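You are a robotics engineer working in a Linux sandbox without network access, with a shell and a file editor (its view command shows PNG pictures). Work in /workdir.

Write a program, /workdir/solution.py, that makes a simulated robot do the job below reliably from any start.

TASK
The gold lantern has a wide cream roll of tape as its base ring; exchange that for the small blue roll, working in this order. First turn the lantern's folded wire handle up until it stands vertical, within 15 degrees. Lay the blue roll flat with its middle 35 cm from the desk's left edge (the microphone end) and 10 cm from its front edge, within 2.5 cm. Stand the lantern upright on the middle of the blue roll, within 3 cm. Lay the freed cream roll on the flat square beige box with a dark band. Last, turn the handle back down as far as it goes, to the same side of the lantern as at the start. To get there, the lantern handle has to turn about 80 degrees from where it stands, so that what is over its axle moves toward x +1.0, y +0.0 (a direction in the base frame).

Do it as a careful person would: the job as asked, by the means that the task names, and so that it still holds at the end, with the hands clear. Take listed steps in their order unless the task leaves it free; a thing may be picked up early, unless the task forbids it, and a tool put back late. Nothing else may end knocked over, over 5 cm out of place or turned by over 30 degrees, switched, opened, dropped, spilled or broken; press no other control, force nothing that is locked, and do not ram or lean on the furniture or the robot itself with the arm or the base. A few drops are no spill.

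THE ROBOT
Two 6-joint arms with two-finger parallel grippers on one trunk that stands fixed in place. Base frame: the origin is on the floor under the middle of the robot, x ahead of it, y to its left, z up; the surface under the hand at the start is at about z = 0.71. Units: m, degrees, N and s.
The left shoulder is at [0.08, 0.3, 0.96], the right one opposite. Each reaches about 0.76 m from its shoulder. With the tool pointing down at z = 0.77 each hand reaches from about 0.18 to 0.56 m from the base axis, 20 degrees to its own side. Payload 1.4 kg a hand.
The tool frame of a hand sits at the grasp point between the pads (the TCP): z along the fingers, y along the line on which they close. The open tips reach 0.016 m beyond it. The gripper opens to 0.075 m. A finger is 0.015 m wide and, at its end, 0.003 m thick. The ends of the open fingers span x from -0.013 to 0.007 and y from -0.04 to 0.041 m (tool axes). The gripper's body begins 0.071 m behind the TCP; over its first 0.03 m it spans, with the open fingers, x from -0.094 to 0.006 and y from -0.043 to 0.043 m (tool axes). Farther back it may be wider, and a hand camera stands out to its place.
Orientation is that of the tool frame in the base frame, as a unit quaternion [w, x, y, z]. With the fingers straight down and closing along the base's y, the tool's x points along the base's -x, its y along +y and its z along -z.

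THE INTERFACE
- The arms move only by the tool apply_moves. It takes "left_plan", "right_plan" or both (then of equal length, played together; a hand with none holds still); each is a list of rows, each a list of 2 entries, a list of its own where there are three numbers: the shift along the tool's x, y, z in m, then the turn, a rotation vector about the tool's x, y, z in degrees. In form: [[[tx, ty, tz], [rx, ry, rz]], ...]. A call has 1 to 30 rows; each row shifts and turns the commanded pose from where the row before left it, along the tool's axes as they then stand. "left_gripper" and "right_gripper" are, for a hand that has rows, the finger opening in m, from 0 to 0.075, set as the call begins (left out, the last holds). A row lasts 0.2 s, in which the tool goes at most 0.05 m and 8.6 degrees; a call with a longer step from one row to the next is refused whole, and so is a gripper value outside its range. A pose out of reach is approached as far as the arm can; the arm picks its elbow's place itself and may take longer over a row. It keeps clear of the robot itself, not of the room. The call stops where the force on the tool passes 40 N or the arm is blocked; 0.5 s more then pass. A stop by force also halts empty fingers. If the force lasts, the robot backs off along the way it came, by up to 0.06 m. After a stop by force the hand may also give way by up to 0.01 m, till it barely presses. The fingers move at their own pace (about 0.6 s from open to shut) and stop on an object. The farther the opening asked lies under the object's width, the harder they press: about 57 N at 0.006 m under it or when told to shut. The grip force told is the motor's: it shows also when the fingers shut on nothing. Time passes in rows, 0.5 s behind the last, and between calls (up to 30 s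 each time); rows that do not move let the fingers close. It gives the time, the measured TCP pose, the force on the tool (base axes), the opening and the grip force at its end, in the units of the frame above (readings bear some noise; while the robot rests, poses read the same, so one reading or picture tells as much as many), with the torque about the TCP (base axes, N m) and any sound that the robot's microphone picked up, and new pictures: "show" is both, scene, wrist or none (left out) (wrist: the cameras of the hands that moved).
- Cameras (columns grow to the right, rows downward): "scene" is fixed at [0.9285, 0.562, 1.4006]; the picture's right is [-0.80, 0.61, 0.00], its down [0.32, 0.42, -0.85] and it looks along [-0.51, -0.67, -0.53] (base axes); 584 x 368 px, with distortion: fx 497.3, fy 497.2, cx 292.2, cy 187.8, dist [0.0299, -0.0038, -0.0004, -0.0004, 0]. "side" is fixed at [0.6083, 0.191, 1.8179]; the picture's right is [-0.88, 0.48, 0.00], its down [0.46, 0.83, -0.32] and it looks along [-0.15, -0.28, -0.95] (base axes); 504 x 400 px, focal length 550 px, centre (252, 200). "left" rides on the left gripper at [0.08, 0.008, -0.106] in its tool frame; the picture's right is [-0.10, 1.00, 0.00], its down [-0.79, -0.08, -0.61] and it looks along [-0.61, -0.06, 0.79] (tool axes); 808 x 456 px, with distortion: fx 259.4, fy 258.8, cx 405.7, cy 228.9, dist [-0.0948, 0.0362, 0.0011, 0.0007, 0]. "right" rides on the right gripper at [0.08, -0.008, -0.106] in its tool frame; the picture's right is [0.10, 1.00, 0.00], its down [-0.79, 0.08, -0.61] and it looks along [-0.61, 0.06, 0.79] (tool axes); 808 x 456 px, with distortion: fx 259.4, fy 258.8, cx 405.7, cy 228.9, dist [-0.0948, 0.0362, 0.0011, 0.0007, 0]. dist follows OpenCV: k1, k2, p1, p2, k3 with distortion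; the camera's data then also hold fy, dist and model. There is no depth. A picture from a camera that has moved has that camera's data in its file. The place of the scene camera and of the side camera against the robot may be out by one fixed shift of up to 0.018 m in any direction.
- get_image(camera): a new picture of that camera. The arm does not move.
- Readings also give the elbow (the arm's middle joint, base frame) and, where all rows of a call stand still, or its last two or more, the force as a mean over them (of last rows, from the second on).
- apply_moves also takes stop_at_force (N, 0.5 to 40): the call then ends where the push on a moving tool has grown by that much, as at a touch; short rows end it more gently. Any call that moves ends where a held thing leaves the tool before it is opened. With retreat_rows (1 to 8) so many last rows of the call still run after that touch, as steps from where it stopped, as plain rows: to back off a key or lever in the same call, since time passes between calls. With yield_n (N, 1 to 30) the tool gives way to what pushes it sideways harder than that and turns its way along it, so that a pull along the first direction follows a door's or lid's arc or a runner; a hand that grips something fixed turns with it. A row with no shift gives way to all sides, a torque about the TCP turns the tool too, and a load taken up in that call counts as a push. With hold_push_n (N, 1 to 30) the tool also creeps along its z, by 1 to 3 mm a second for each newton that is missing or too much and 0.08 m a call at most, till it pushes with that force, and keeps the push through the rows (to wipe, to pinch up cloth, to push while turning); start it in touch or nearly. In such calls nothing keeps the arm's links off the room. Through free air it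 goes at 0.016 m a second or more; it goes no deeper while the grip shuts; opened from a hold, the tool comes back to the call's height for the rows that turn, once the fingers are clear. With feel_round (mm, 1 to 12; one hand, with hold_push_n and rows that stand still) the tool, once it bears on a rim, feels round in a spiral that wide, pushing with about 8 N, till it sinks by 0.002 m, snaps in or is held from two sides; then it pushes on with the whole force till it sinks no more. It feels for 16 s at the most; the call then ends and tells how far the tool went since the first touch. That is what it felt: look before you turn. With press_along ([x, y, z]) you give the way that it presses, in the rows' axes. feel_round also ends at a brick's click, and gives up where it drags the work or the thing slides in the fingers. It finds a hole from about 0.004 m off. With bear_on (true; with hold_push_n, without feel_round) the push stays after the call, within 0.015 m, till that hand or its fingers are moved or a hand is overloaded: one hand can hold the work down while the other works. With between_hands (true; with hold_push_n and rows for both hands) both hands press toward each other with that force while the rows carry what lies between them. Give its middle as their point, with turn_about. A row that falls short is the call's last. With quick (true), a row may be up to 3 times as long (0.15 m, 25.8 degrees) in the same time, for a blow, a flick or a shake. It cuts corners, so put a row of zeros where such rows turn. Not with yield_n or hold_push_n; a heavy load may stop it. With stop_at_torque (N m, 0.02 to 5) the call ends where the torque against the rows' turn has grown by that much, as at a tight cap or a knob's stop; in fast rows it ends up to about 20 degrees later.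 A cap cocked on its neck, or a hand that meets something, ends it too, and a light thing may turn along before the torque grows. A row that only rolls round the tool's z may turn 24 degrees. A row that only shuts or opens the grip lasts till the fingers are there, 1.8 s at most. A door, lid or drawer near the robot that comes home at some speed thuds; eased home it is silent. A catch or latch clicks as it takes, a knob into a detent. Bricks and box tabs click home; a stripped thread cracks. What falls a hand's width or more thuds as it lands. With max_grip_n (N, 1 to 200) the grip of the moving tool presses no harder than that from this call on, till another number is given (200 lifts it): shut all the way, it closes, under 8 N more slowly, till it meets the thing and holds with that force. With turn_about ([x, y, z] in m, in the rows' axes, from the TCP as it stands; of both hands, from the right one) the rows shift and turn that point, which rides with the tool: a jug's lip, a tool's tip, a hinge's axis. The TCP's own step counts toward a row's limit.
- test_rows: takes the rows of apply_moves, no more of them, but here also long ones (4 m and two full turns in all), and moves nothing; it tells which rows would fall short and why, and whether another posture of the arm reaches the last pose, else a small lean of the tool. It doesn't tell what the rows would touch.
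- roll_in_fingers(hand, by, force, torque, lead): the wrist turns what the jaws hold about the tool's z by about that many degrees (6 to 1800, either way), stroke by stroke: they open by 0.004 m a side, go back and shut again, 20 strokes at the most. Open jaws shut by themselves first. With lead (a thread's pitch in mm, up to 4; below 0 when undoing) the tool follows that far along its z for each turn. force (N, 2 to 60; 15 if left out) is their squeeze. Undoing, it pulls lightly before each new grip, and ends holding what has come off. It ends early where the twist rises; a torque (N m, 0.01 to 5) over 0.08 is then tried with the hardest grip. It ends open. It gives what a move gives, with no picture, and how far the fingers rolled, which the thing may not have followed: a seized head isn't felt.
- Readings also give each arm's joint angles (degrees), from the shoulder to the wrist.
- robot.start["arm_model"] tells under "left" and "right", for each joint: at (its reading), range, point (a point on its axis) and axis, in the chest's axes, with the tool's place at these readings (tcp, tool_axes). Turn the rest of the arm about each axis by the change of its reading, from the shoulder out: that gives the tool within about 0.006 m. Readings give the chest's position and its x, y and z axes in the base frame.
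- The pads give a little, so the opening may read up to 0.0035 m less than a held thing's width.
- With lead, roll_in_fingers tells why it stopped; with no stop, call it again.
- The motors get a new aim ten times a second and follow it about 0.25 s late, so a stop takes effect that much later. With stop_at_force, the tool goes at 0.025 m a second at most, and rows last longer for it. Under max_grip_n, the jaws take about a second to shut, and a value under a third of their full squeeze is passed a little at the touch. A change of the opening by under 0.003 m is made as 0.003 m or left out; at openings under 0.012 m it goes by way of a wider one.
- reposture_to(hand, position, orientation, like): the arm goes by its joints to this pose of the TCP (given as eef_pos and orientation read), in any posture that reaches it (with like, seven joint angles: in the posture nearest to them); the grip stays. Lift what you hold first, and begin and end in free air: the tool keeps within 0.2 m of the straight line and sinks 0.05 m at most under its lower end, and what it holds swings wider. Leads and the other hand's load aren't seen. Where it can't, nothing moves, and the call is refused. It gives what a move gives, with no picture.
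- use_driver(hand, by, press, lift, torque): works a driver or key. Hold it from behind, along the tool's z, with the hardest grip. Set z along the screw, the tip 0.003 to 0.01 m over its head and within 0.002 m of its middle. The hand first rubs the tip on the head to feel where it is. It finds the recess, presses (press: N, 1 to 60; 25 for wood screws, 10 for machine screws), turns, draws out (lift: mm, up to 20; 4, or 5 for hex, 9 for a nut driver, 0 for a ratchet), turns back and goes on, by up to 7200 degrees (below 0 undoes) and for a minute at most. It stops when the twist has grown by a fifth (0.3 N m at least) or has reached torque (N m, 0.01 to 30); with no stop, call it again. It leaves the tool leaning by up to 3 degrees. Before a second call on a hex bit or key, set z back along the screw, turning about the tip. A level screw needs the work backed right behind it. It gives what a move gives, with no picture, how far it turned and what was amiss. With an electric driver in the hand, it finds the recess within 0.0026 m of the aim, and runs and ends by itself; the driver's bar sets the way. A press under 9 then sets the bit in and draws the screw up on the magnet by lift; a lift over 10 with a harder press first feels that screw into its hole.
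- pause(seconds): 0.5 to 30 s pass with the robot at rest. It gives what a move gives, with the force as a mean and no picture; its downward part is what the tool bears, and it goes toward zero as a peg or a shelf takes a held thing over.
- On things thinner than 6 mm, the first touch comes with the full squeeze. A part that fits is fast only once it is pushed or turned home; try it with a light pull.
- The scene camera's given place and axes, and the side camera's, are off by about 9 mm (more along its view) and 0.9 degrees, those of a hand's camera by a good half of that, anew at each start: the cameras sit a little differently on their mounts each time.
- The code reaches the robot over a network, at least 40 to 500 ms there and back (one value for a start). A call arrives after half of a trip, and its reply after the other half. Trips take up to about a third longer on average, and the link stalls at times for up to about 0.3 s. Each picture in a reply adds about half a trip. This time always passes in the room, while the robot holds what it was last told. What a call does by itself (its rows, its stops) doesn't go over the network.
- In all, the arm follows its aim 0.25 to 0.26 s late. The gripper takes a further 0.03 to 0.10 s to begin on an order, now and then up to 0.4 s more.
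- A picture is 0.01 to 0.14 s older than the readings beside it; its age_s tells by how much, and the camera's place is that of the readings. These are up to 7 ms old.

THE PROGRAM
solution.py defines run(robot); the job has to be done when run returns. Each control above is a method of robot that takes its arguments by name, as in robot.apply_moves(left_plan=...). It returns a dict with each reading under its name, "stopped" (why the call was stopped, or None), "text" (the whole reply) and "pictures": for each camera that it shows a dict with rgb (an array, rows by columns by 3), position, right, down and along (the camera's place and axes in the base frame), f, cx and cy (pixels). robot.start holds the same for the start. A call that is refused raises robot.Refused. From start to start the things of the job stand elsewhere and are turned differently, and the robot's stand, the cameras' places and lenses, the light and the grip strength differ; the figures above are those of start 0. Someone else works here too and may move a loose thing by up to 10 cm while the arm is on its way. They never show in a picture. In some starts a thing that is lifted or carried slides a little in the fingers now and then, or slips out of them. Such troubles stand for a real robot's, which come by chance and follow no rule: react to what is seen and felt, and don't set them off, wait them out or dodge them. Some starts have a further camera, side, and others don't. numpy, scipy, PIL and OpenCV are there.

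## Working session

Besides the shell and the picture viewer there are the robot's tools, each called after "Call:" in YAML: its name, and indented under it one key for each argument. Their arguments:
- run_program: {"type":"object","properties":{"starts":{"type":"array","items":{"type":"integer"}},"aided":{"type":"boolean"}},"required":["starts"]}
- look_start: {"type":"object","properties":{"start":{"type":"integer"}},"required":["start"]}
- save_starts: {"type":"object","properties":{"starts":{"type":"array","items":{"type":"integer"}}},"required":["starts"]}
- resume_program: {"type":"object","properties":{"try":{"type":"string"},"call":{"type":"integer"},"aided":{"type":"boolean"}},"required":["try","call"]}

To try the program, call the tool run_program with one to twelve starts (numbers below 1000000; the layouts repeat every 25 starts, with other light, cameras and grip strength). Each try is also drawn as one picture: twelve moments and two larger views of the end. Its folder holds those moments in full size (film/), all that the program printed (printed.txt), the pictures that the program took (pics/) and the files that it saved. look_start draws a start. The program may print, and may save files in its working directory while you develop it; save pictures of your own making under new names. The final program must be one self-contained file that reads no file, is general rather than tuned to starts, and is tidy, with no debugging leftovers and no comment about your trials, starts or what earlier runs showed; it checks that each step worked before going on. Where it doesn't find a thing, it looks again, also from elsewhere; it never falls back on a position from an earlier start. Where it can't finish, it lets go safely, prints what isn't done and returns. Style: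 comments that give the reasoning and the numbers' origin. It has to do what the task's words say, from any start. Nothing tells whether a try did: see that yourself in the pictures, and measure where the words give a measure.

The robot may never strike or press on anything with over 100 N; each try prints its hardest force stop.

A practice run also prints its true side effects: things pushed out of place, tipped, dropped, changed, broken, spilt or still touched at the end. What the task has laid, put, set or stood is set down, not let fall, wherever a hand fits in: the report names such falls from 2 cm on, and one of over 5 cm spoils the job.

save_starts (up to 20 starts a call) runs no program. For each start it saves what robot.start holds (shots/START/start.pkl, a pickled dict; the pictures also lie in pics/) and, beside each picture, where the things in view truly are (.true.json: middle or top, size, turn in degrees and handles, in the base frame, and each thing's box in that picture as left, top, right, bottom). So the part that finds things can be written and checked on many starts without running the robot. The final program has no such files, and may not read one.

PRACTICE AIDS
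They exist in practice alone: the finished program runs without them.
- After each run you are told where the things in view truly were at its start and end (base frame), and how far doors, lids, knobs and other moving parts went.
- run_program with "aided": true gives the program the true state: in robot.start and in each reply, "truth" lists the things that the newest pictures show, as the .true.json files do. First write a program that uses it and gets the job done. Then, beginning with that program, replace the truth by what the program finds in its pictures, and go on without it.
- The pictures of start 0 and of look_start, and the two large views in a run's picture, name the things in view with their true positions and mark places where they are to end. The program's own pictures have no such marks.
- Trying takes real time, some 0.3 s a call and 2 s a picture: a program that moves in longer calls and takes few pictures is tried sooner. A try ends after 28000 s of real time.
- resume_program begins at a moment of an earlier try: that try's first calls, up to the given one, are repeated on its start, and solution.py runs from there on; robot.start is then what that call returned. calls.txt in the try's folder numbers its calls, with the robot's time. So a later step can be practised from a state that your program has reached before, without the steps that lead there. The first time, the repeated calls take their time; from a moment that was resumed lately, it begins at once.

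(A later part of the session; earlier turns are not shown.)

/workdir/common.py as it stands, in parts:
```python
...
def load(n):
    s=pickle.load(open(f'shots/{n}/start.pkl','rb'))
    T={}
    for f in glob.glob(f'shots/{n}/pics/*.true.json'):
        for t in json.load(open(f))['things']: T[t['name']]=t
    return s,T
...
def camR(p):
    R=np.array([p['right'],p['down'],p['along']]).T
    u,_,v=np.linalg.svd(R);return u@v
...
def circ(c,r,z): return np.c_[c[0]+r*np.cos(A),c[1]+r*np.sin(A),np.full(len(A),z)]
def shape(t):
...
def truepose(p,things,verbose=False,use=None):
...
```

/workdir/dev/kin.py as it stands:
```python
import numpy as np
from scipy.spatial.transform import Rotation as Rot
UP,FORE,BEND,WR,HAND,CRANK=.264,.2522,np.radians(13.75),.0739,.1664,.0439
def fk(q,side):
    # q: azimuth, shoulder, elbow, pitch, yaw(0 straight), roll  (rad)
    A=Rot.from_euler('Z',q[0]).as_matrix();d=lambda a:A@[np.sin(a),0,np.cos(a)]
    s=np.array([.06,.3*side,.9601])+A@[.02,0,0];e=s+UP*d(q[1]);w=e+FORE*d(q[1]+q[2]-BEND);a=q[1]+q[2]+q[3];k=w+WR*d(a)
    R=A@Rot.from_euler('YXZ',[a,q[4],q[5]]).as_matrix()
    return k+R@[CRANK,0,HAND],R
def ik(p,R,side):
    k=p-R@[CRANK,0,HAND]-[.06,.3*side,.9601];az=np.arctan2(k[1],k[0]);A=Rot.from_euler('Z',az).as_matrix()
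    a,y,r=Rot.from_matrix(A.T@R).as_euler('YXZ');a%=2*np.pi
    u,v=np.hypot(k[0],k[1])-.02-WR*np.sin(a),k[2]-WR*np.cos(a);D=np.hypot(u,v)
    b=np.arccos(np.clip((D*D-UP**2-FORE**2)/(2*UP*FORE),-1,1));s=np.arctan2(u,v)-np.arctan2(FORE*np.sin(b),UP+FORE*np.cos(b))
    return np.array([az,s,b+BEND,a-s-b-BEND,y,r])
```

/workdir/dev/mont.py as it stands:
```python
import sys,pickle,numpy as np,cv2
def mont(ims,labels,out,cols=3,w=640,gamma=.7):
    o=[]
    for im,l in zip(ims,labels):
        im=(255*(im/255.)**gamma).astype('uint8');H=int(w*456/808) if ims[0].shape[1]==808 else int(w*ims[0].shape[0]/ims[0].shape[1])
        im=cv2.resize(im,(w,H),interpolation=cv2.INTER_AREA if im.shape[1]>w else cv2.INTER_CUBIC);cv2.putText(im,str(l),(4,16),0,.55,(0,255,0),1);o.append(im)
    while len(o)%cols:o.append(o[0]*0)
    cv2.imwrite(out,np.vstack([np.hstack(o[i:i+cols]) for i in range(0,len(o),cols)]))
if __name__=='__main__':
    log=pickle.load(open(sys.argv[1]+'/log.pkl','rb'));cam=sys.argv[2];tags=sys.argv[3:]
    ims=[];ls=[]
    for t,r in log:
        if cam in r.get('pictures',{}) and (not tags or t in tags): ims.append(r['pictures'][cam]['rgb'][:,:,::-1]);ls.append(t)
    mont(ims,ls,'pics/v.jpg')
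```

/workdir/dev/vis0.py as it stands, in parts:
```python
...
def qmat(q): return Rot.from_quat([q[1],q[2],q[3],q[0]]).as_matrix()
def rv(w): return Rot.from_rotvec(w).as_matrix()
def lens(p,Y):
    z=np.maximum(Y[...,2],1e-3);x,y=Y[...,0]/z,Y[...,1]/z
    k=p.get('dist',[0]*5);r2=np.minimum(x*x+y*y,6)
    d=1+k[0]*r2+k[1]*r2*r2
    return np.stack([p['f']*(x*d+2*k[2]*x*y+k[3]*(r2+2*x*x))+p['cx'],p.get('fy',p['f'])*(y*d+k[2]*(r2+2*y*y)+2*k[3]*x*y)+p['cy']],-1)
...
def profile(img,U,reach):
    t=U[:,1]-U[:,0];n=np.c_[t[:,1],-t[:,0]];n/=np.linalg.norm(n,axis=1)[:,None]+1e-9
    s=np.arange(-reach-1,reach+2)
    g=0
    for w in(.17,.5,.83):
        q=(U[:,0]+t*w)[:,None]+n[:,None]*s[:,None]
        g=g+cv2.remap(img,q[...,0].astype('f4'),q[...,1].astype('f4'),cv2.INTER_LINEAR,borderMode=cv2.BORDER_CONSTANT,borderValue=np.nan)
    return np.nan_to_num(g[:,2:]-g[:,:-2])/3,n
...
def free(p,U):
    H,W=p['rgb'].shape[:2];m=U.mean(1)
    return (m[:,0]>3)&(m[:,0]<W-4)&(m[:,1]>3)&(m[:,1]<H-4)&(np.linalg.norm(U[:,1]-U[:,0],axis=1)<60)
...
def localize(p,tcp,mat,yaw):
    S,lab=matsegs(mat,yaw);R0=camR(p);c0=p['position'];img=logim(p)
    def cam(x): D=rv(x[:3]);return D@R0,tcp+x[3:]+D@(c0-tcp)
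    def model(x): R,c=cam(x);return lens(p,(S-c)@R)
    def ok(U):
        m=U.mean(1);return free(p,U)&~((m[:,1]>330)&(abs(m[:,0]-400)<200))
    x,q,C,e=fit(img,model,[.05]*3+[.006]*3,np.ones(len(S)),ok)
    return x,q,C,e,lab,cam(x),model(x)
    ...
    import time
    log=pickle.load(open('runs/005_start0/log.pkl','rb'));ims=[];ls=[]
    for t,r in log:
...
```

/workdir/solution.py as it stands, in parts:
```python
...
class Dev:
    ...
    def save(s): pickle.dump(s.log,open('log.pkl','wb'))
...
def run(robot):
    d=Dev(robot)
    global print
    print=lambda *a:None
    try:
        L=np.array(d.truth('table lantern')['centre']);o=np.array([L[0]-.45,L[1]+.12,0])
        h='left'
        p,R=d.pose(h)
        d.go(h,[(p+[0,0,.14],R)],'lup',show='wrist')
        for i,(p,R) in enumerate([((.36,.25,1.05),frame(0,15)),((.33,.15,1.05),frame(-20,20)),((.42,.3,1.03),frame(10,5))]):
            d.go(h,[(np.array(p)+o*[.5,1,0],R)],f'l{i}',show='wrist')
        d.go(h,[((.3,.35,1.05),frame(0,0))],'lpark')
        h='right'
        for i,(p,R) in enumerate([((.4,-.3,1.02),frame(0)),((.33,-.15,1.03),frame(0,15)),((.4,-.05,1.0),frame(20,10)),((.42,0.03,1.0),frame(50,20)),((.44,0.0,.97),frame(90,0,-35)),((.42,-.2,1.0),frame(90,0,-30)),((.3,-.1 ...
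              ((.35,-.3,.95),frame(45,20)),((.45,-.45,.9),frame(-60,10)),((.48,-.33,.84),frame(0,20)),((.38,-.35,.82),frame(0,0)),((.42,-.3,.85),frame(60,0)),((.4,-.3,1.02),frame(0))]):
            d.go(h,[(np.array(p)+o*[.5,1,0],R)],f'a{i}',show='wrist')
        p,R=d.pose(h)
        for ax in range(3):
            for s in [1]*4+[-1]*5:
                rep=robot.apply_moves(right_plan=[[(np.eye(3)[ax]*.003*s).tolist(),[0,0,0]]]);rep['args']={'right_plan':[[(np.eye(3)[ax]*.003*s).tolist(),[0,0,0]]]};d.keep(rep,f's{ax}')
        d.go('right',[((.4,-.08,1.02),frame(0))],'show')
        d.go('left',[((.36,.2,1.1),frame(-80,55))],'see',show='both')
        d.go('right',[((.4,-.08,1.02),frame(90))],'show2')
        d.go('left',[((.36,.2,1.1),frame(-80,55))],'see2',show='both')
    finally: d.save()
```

View /workdir/pics/v.jpg

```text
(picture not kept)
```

```bash
cd /workdir; ls dev runs; cat > dev/prof.py <<'E'
from vis0 import *
def plane(p,R,c,o,ax,ay,w,h,res):
    a,b=np.meshgrid(np.arange(w[0],w[1],res),np.arange(h[1],h[0],-res))
    Q=(o+a[...,None]*np.array(ax)+b[...,None]*np.array(ay)-c)@R;u=lens(p,Q).astype('f4')
    im=cv2.remap((255*(p['rgb'][:,:,::-1]/255.)**.5).astype('uint8'),u[...,0],u[...,1],cv2.INTER_CUBIC)
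    for x in np.arange(np.ceil(w[0]/.05)*.05,w[1],.05):
        for y in np.arange(np.ceil(h[0]/.05)*.05,h[1],.05):
            cv2.circle(im,(int((x-w[0])/res),int((h[1]-y)/res)),4 if abs(x)+abs(y)<1e-6 else 2,(0,255,0),-1)
    return im
if __name__=='__main__':
    o=[]
    log=pickle.load(open('runs/006_start22/log.pkl','rb'));r=[r for t,r in log if t=='see2'][0]
    p=r['pictures']['left'];Rt=qmat(r['right_orientation']);print(Rt,r['right_eef_pos'])
    o.append(plane(p,camR(p),p['position'],np.array(r['right_eef_pos']),-Rt[:,0],-Rt[:,2],(-.2,.2),(-.05,.35),.0007))
    for n in (7,0):
        s,T=load(n);p=s['pictures']['scene'];th=json.load(open(f'shots/{n}/pics/000_scene.true.json'))['things']
        R,C,x,k,e=truepose(p,th);Rt=qmat(s['right_orientation'])
        o.append(plane(p,R,C,np.array(s['right_eef_pos']),-Rt[:,0],-Rt[:,2],(-.2,.2),(-.05,.35),.0007))
    cv2.imwrite('pics/v.jpg',np.hstack(o))
E
python3 dev/prof.py
```

```text
dev:
an2.py
an3.py
base.py
e1.py
e2.py
fing.py
fing2.py
kin.py
mont.py
mounts.pkl
ortho.py
vis0.py
zoom.py

runs:
003_start8
005_start0
006_start10
006_start17
006_start22
[[-0.7334 -0.6795  0.0208]
 [-0.6796  0.7336  0.0017]
 [-0.0164 -0.0129 -0.9998]] [0.4146, -0.2271, 1.0034]
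```

View /workdir/pics/v.jpg

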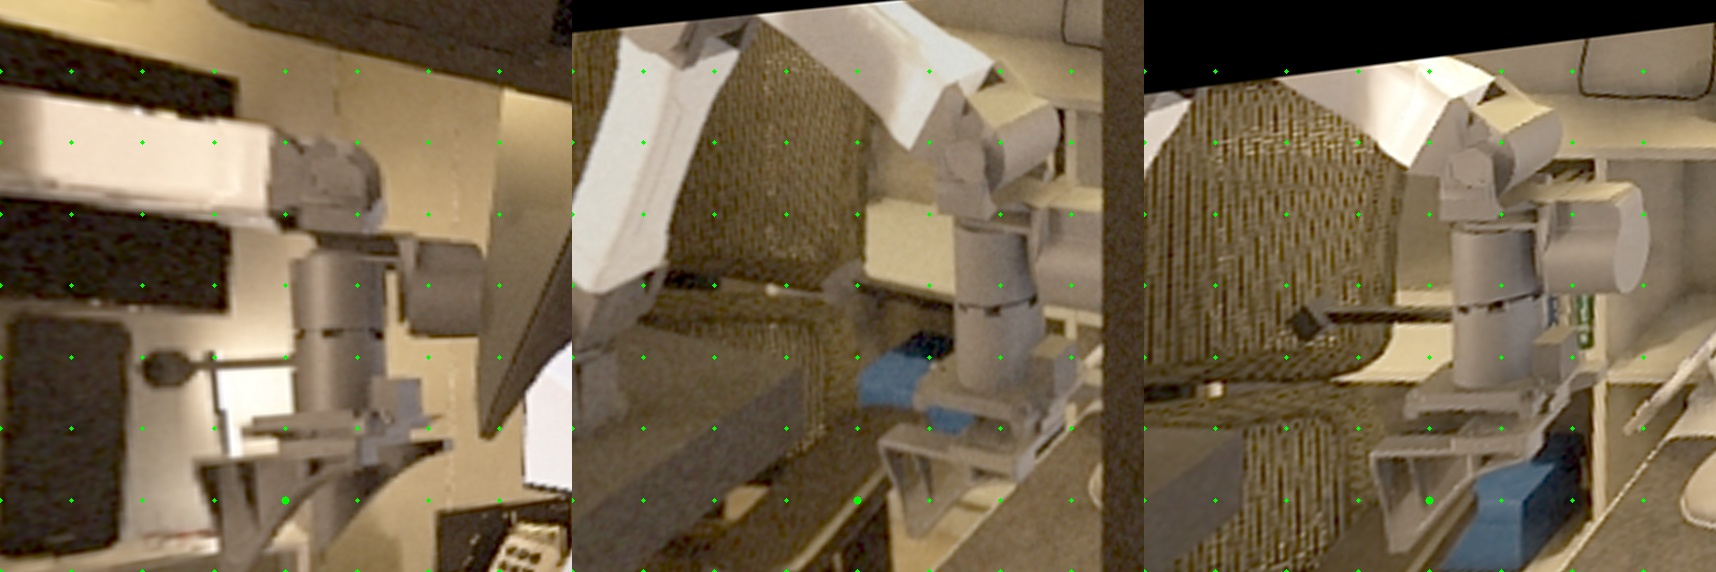

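```bash
cd /workdir; cat > dev/over.py <<'E'
from vis0 import *
from mont import mont
def get(run,tag,h,mat):
    log=pickle.load(open(f'runs/{run}/log.pkl','rb'));r=[r for t,r in log if t==tag and h in r.get('pictures',{})][0];p=r['pictures'][h]
    x,q,C,e,lab,(R,c),U=localize(p,np.array(r[h+'_eef_pos']),mat,-90);return p,R,c
def poly(im,p,R,c,P,k,off=(0,0),col=(0,255,0)):
    Q=(np.array(P,float)-c)@R;u=(lens(p,Q)-off+.5)*k-.5;ok=(Q[:,2]>.02)&(abs(u).max(1)<4000)
    for i in range(len(u)-1):
        if ok[i] and ok[i+1]: cv2.line(im,tuple((u[i]*16).astype(int)),tuple((u[i+1]*16).astype(int)),col,1,cv2.LINE_AA,4)
def loop(piv,a,w=.0475,L=.1595):
    t=np.linspace(0,np.pi,20);s=np.r_[0,L-w+w*np.sin(t),0];y=np.r_[w,w*np.cos(t),-w];a=np.radians(a)
    return piv+np.c_[-s*np.sin(a),y,s*np.cos(a)]
if __name__=='__main__':
    o=[]
    for tag,a in[('a4',80),('at',80),('arc40',44.2),('arc0',2),('a2',80),('a1',80)]:
        p,R,c=get('005_start0',tag,'right',[.563,-.342]);u=lens(p,(np.array([.48,-.12,.81])-c)@R).astype(int)-[105,90];u=np.maximum(u,0)
        im=cv2.resize((255*(p['rgb'][u[1]:u[1]+180,u[0]:u[0]+210,::-1]/255.)**.8).astype('uint8'),None,fx=3,fy=3,interpolation=cv2.INTER_CUBIC)
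        for r,z in[(.05,.768),(.026,.872),(.015,.772),(.015,.80),(.056,.738)]: poly(im,p,R,c,circ([.5,-.12],r,z),3,u)
        poly(im,p,R,c,loop(np.array([.5,-.12,.771]),a),3,u,(255,255,0));o.append(im)
    cv2.imwrite('pics/v.jpg',np.vstack([np.hstack(o[:3]),np.hstack(o[3:])]))
E
python3 dev/over.py
```

```text
(no output)
```

View /workdir/pics/v.jpg

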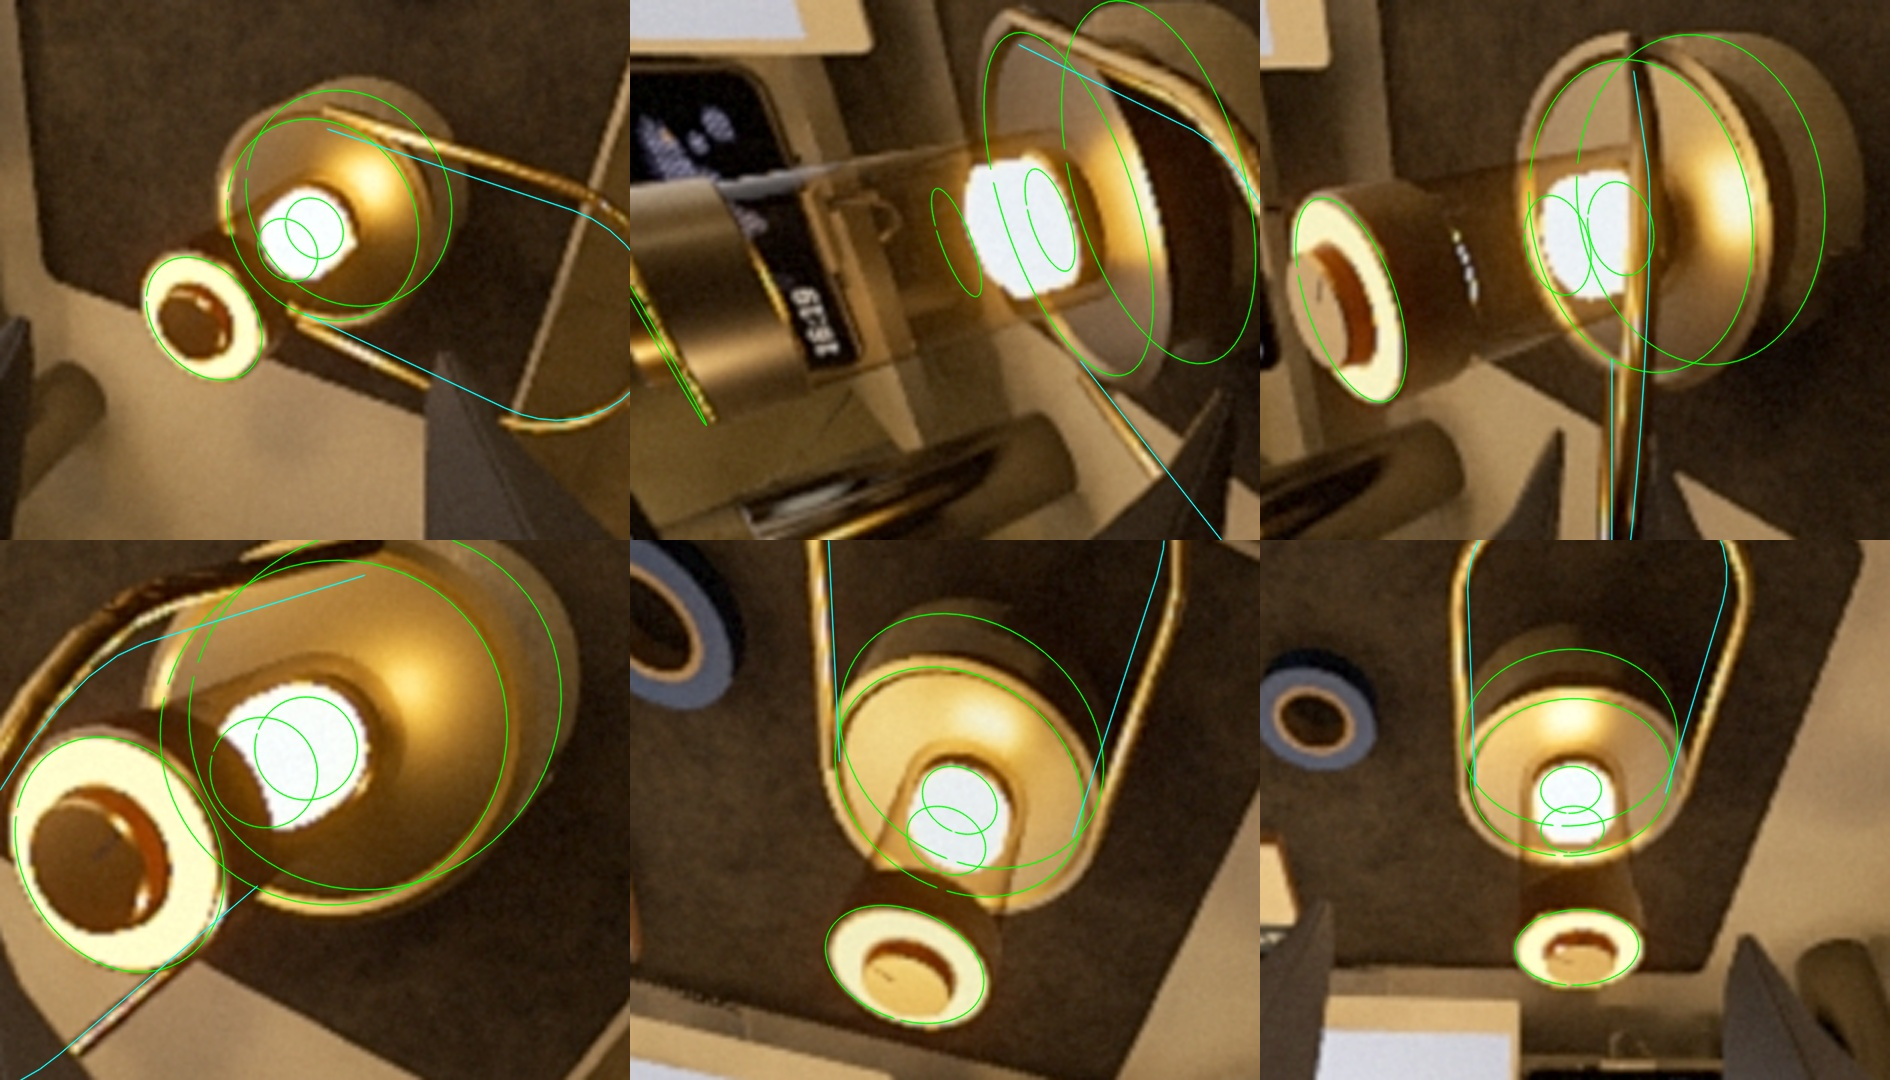

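```bash
cd /workdir; cat > dev/an4.py <<'E'
from vis0 import *
from kin import *
import io,contextlib
log=pickle.load(open('runs/005_start0/log.pkl','rb'))
class Mock:
    start=log[0][1];i=0;calls=[]
    def apply_moves(s,**k): s.i+=1;s.calls.append((log[s.i][0],k,log[s.i][1]));return log[s.i][1]
    def get_image(s,camera): s.i+=1;return log[s.i][1]
ns={};exec(open('runs/005_start0/solution.py').read().replace('d.save()','pass'),ns);m=Mock()
with contextlib.redirect_stdout(io.StringIO()): ns['run'](m)
cp=np.array([.4,-.3,.89]);cR=np.diag([-1.,1,-1])
for t,k,r in m.calls:
    for a,b in k['right_plan']: qb=ik(cp,cR,-1);cp=cp+cR@a;cR=cR@rv(np.radians(b))
    qc=ik(cp,cR,-1);tcp=np.array(r['right_eef_pos']);q=ik(tcp,qmat(r['right_orientation']),-1)
    Jz=np.array([(fk(q+1e-5*e,-1)[0][2]-fk(q,-1)[0][2])/1e-5 for e in np.eye(6)])
    print(f'{t:6}',np.degrees(q).round(),'m-c',np.degrees(q-qc).round(2),'last',np.degrees(qc-qb).round(1),Jz[1:].round(2) if t in('pinch','lift','carry','down','open') else '')
E
python3 dev/an4.py | sed 's/  */ /g'
cat > dev/shape.py <<'E'
from over import *
def cs(c,r,z,n=48):
    a=np.linspace(0,2*np.pi,n+1);q=np.c_[c[0]+r*np.cos(a),c[1]+r*np.sin(a),a*0+z];return np.stack([q[:-1],q[1:]],1)
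V=[(t,a,*get('005_start0',t,'right',[.563,-.342])) for t,a in[('start',80),('a0',80),('a4',80),('pre1',80),('at',80),('arc60',67.5),('arc40',44.2),('arc20',20.9),('arc0',2),('a2',80),('a1',80),('a5',80),('a7',80)]]
def bundle(shape,x0,sig,sign,ch=logim):
    imgs=[ch(v[2]) for v in V];x=np.array(x0,float)
    def sc(x):
        s=0
        for v,im in zip(V,imgs):
            U=lens(v[2],(shape(x)-v[4])@v[3]);g,n=profile(im,U,0);g=g[:,0]*free(v[2],U);g=abs(g) if sign==0 else np.maximum(g*sign,0);s+=np.sqrt(g).mean()
        return s/len(V)
    rng=np.random.default_rng(0);best=sc(x)
    for k in range(500):
        y=x+rng.normal(size=len(x))*sig*(1 if k<150 else .3)*(rng.random(len(x))<.6);s=sc(y)
        if s>best:x,best=y,s
    return x,best
print('dish',bundle(lambda x:cs(x[:2],x[2],x[3]),[.5,-.12,.055,.769],np.array([.001]*4),-1))
print('ring',bundle(lambda x:cs(x[:2],x[2],x[3]),[.5,-.12,.026,.872],np.array([.001]*4),-1))
print('blue',bundle(lambda x:cs(x[:2],x[2],x[3]),[.493,-.254,.031,.732],np.array([.001]*4),-1,lambda p:np.log(p['rgb'][...,2].astype('f4')+12)))
print('core',bundle(lambda x:cs(x[:2],x[2],x[3]),[.493,-.254,.018,.732],np.array([.001]*4),1,lambda p:np.log(p['rgb'][...,2].astype('f4')+12)-np.log(p['rgb'][...,0].astype('f4')+12)))
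print('hole',bundle(lambda x:cs(x[:2],x[2],x[3]),[.493,-.254,.015,.732],np.array([.001]*4),1))
def ridge(v,lab,P,r):
    Q=(P-v[4])@v[3];u=lens(v[2],Q);t=np.gradient(u,axis=0);n=np.c_[t[:,1],-t[:,0]];n/=np.linalg.norm(n,axis=1)[:,None];w=(260*r/Q[:,2])[:,None]
    f=lambda d:cv2.remap(lab,*(u+n*d).astype('f4').T[:,None],cv2.INTER_LINEAR)[0]
    l,rr=f(-w-1.5),f(w+1.5);d=np.mean([np.minimum(np.linalg.norm(f(w*k)-l,axis=1),np.linalg.norm(f(w*k)-rr,axis=1)) for k in(-.6,0,.6)],0)
    return np.sqrt(d).mean()
labs=[cv2.GaussianBlur(np.log(v[2]['rgb'].astype('f4')+12),(0,0),.7) for v in V]
def loop2(piv,a,w,L,h):
    t=np.linspace(0,np.pi,30);l=np.linspace(0,L-h,15,endpoint=False);s=np.r_[l,L-h+h*np.sin(t),l[::-1]];y=np.r_[l*0+w,w*np.cos(t),l*0-w];a=np.radians(a)
    return piv+np.c_[-s*np.sin(a),y,s*np.cos(a)]
sc=lambda x:np.mean([ridge(v,l,loop2(np.array([.5,-.12+x[4],.771]),v[1],*x[:3]),x[3]) for v,l in zip(V,labs)])
x=np.array([.054,.16,.05,.0025,0]);best=sc(x);rng=np.random.default_rng(0)
for k in range(600):
    y=x+rng.normal(size=5)*[.001,.001,.003,.0003,.0005]*(rng.random(5)<.5);s=sc(y)
    if s>best:x,best=y,s
print('wire',x,best)
E
python3 dev/shape.py
```

```text
a0 [-0. 26. 68. 86. -0. -0.] m-c [-0.46 -1.56 3.36 -2.03 -0. -0.46] last [ 0.1 1.5 -11. 9.5 0. 0.1] 
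b0 [-0. 26. 68. 86. -0. -0.] m-c [-0.5 -1.96 3.76 -2.26 0. -0.5 ] last [ 0.1 0.4 -0.4 0.2 -0. 0.1] 
a1 [28. 5. 95. 63. 9. 27.] m-c [-0.25 -0.74 2.19 -1.27 -0.35 -0.41] last [ 8. -3. 3.9 -4.4 4.1 7.3] 
b1 [29. 4. 95. 63. 9. 27.] m-c [-0.31 -0.31 1.75 -0.9 -0.31 -0.44] last [ 0.2 -1. 0.8 -0.4 0.6 0.3] 
a2 [37. 24. 69. 66. 7. 17.] m-c [-0.28 -1.82 3.65 -1.91 0.48 0.37] last [ 2.3 7.9 -11.2 2.6 -1.4 -4.2] 
b2 [37. 25. 68. 67. 6. 16.] m-c [-0.31 -2. 3.88 -2.16 0.35 0.47] last [ 0.1 1.2 -1.1 0.6 -0.8 -0.6] 
a3 [ 39. 27. 69. 55. -6. -10.] m-c [-0.23 -1.9 3.72 -1.81 0.31 0.53] last [ 0.2 0.5 -0.2 -1.9 -2.7 -5.2] 
b3 [ 39. 27. 69. 55. -6. -10.] m-c [-0.22 -1.44 3.19 -1.6 0.05 0.39] last [-0.1 -0. 0.1 -0.4 0.1 -0.1] 
a4 [ 28. 2. 105. 46. 13. -66.] m-c [ 0.16 -0.22 1.39 -0.65 -0.27 0.45] last [-2.1 -3.8 5.7 -3.3 2.1 -7.8] 
b4 [ 27. 1. 106. 46. 13. -66.] m-c [ 0.08 -0.18 1.54 -0.86 -0.13 0.01] last [-0.4 -0.8 0.7 -0.1 0.3 -0.1] 
a5 [ -2. -2. 112. 55. -14. -45.] m-c [ 0.15 -0.57 1.09 -1.32 0.32 -0.24] last [-4.6 0.3 0.9 1.1 -3.6 1.3] 
b5 [ -2. -2. 113. 55. -14. -45.] m-c [ 0.19 -0.88 1.26 -1.32 0.46 -0.19] last [-0.2 0.5 0.3 0.6 -0.2 -0. ] 
a6 [-15. 31. 84. 56. 2. 14.] m-c [-0.1 -0.98 2.49 -1.78 -0.24 -0.82] last [-1. 3.5 -4.3 1.9 1.4 5.7] 
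b6 [-15. 31. 82. 57. 3. 15.] m-c [-0.24 -0.87 2.2 -1.47 -0.18 -0.46] last [ 0.2 0.2 -1.6 0.6 0.5 0.6] 
a7 [-0. 34. 96. 40. 0. 0.] m-c [-0.41 -0.49 0.92 -0.78 -0.03 -0.19] last [ 3. 1.4 1.8 -3.2 -0.5 -3. ] 
b7 [ 0. 34. 97. 39. 0. 0.] m-c [-0.39 -0.46 1. -0.75 0.09 -0.18] last [ 0.3 -0.1 1. -0.7 -0.1 -0.1] 
a8 [ 0. 28. 93. 60. -0. -0.] m-c [-0.3 0.21 2.2 -1.48 -0.11 -0.19] last [-0. -1.8 -1.9 7. -0. -0. ] 
b8 [-0. 28. 92. 60. -0. -0.] m-c [-0.33 0.39 2.24 -1.35 -0.23 -0.22] last [-0.1 -0.8 -1.1 0.7 0.2 0. ] 
pre0 [ 56. -11. 151. 11. 37. -44.] m-c [ 0.24 0.47 0.72 -0.11 -0.11 0.86] last [ 3.9 -1.2 3. -3.5 2.1 -3.9] 
pre1 [ 62. 6. 146. 3. 39. -37.] m-c [ 0.05 -0.61 1.55 -0.29 -0.6 0.04] last [ 3. 8.9 -3.4 -3.4 1. 3.5] 
pre2 [ 59. 14. 145. -7. 38. -40.] m-c [ 0.61 -0.29 2.32 -1.69 0.35 0.4 ] last [-3.9 7.5 -1.1 -8.8 -1.4 -3.7] 
at [ 53. 24. 142. -17. 35. -46.] m-c [ 0.75 0.16 1.42 -0.94 0.81 0.84] last [-2.8 5. -1.7 -4.6 -1.7 -2.9] 
cage [ 53. 24. 142. -17. 34. -47.] m-c [ 0.65 0.32 0.55 -0.44 0.75 0.85] last [-0.4 -0.2 0.9 -1.2 -0.6 -0.7] 
arc60 [ 50. 15. 139. -6. 32. -50.] m-c [ 0.57 1.11 1.67 -1.16 0.33 0.92] last [-0.8 -1.4 -1.4 2.3 -0.4 -0.8] 
arc40 [ 45. 12. 129. 4. 30. -55.] m-c [ 0.56 1.06 1.76 -0.93 0.32 0.51] last [-1. 0. -2. 1.5 -0.6 -1. ] 
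arc20 [ 39. 13. 119. 9. 26. -60.] m-c [ 0.32 -0.54 2.35 -1.31 0. 0.21] last [-1.1 1.1 -2.4 0.9 -0.7 -0.9] 
arc0 [ 35. 22. 106. 13. 24. -63.] m-c [ 0.46 -0.75 2.29 -1.14 0.39 0.69] last [-0.9 1.7 -2.5 0.5 -0.6 -0.8] 
pinch [ 35. 22. 106. 13. 23. -64.] m-c [ 0.3 -0.06 1.68 -1.31 -0.25 0.41] last [0. 0. 0. 0. 0. 0.] [-0.45 -0.35 -0.12 0.08 -0.03]
lift [ 35. 20. 105. 21. 22. -64.] m-c [ 0.15 1.33 4.04 -0.21 -1.65 0.36] last [ 0. -0.6 -1. 1.7 0.2 0.1] [-0.43 -0.34 -0.1 0.08 -0.03]
carry [ 52. 64. 24. 62. 34. -48.] m-c [ 0.16 -2.17 9.99 -2.04 -3.2 0.77] last [ 1.2 11.9 -23.5 11.9 0.9 1.1] [-0.55 -0.32 -0.07 0.1 -0.03]
down [ 52. 59. 48. 41. 35. -47.] m-c [ 0.2 0.92 3.53 0.17 -2.21 0.86] last [-0. -0.1 2.4 -2.4 0. 0.1] [-0.56 -0.33 -0.08 0.1 -0.03]
open [ 53. 56. 51. 38. 36. -48.] m-c [ 0.12 -0.92 3.81 -1.93 -0.33 0.38] last [0. 0. 0. 0. 0. 0.] [-0.55 -0.34 -0.08 0.1 -0.03]
back [ 57. 49. 56. 46. 37. -42.] m-c [ 0.32 -0.18 3.1 -2.51 -0.24 0.25] last [ 2.3 -3.4 2. 4.7 0.1 2.7] 
away [ 27. 3. 95. 62. -4. -12.] m-c [ 0.45 -0.15 1.6 -1.44 0.72 0.17] last [-5.1 -3.2 2.1 2.3 -5. 0.5] 
dish (array([ 0.4956, -0.113 ,  0.0607,  0.7667]), np.float32(0.17571458))
ring (array([ 0.4953, -0.1218,  0.029 ,  0.8619]), np.float32(0.223952))
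blue (array([ 0.4855, -0.2471,  0.0272,  0.7285]), np.float32(0.16887744))
core (array([ 0.4938, -0.2534,  0.0128,  0.7302]), np.float32(0.2544464))
hole (array([ 0.4828, -0.2544,  0.0093,  0.7263]), np.float32(0.10897878))
wire [0.0543 0.16   0.0622 0.0031 0.0007] 0.82735074
```

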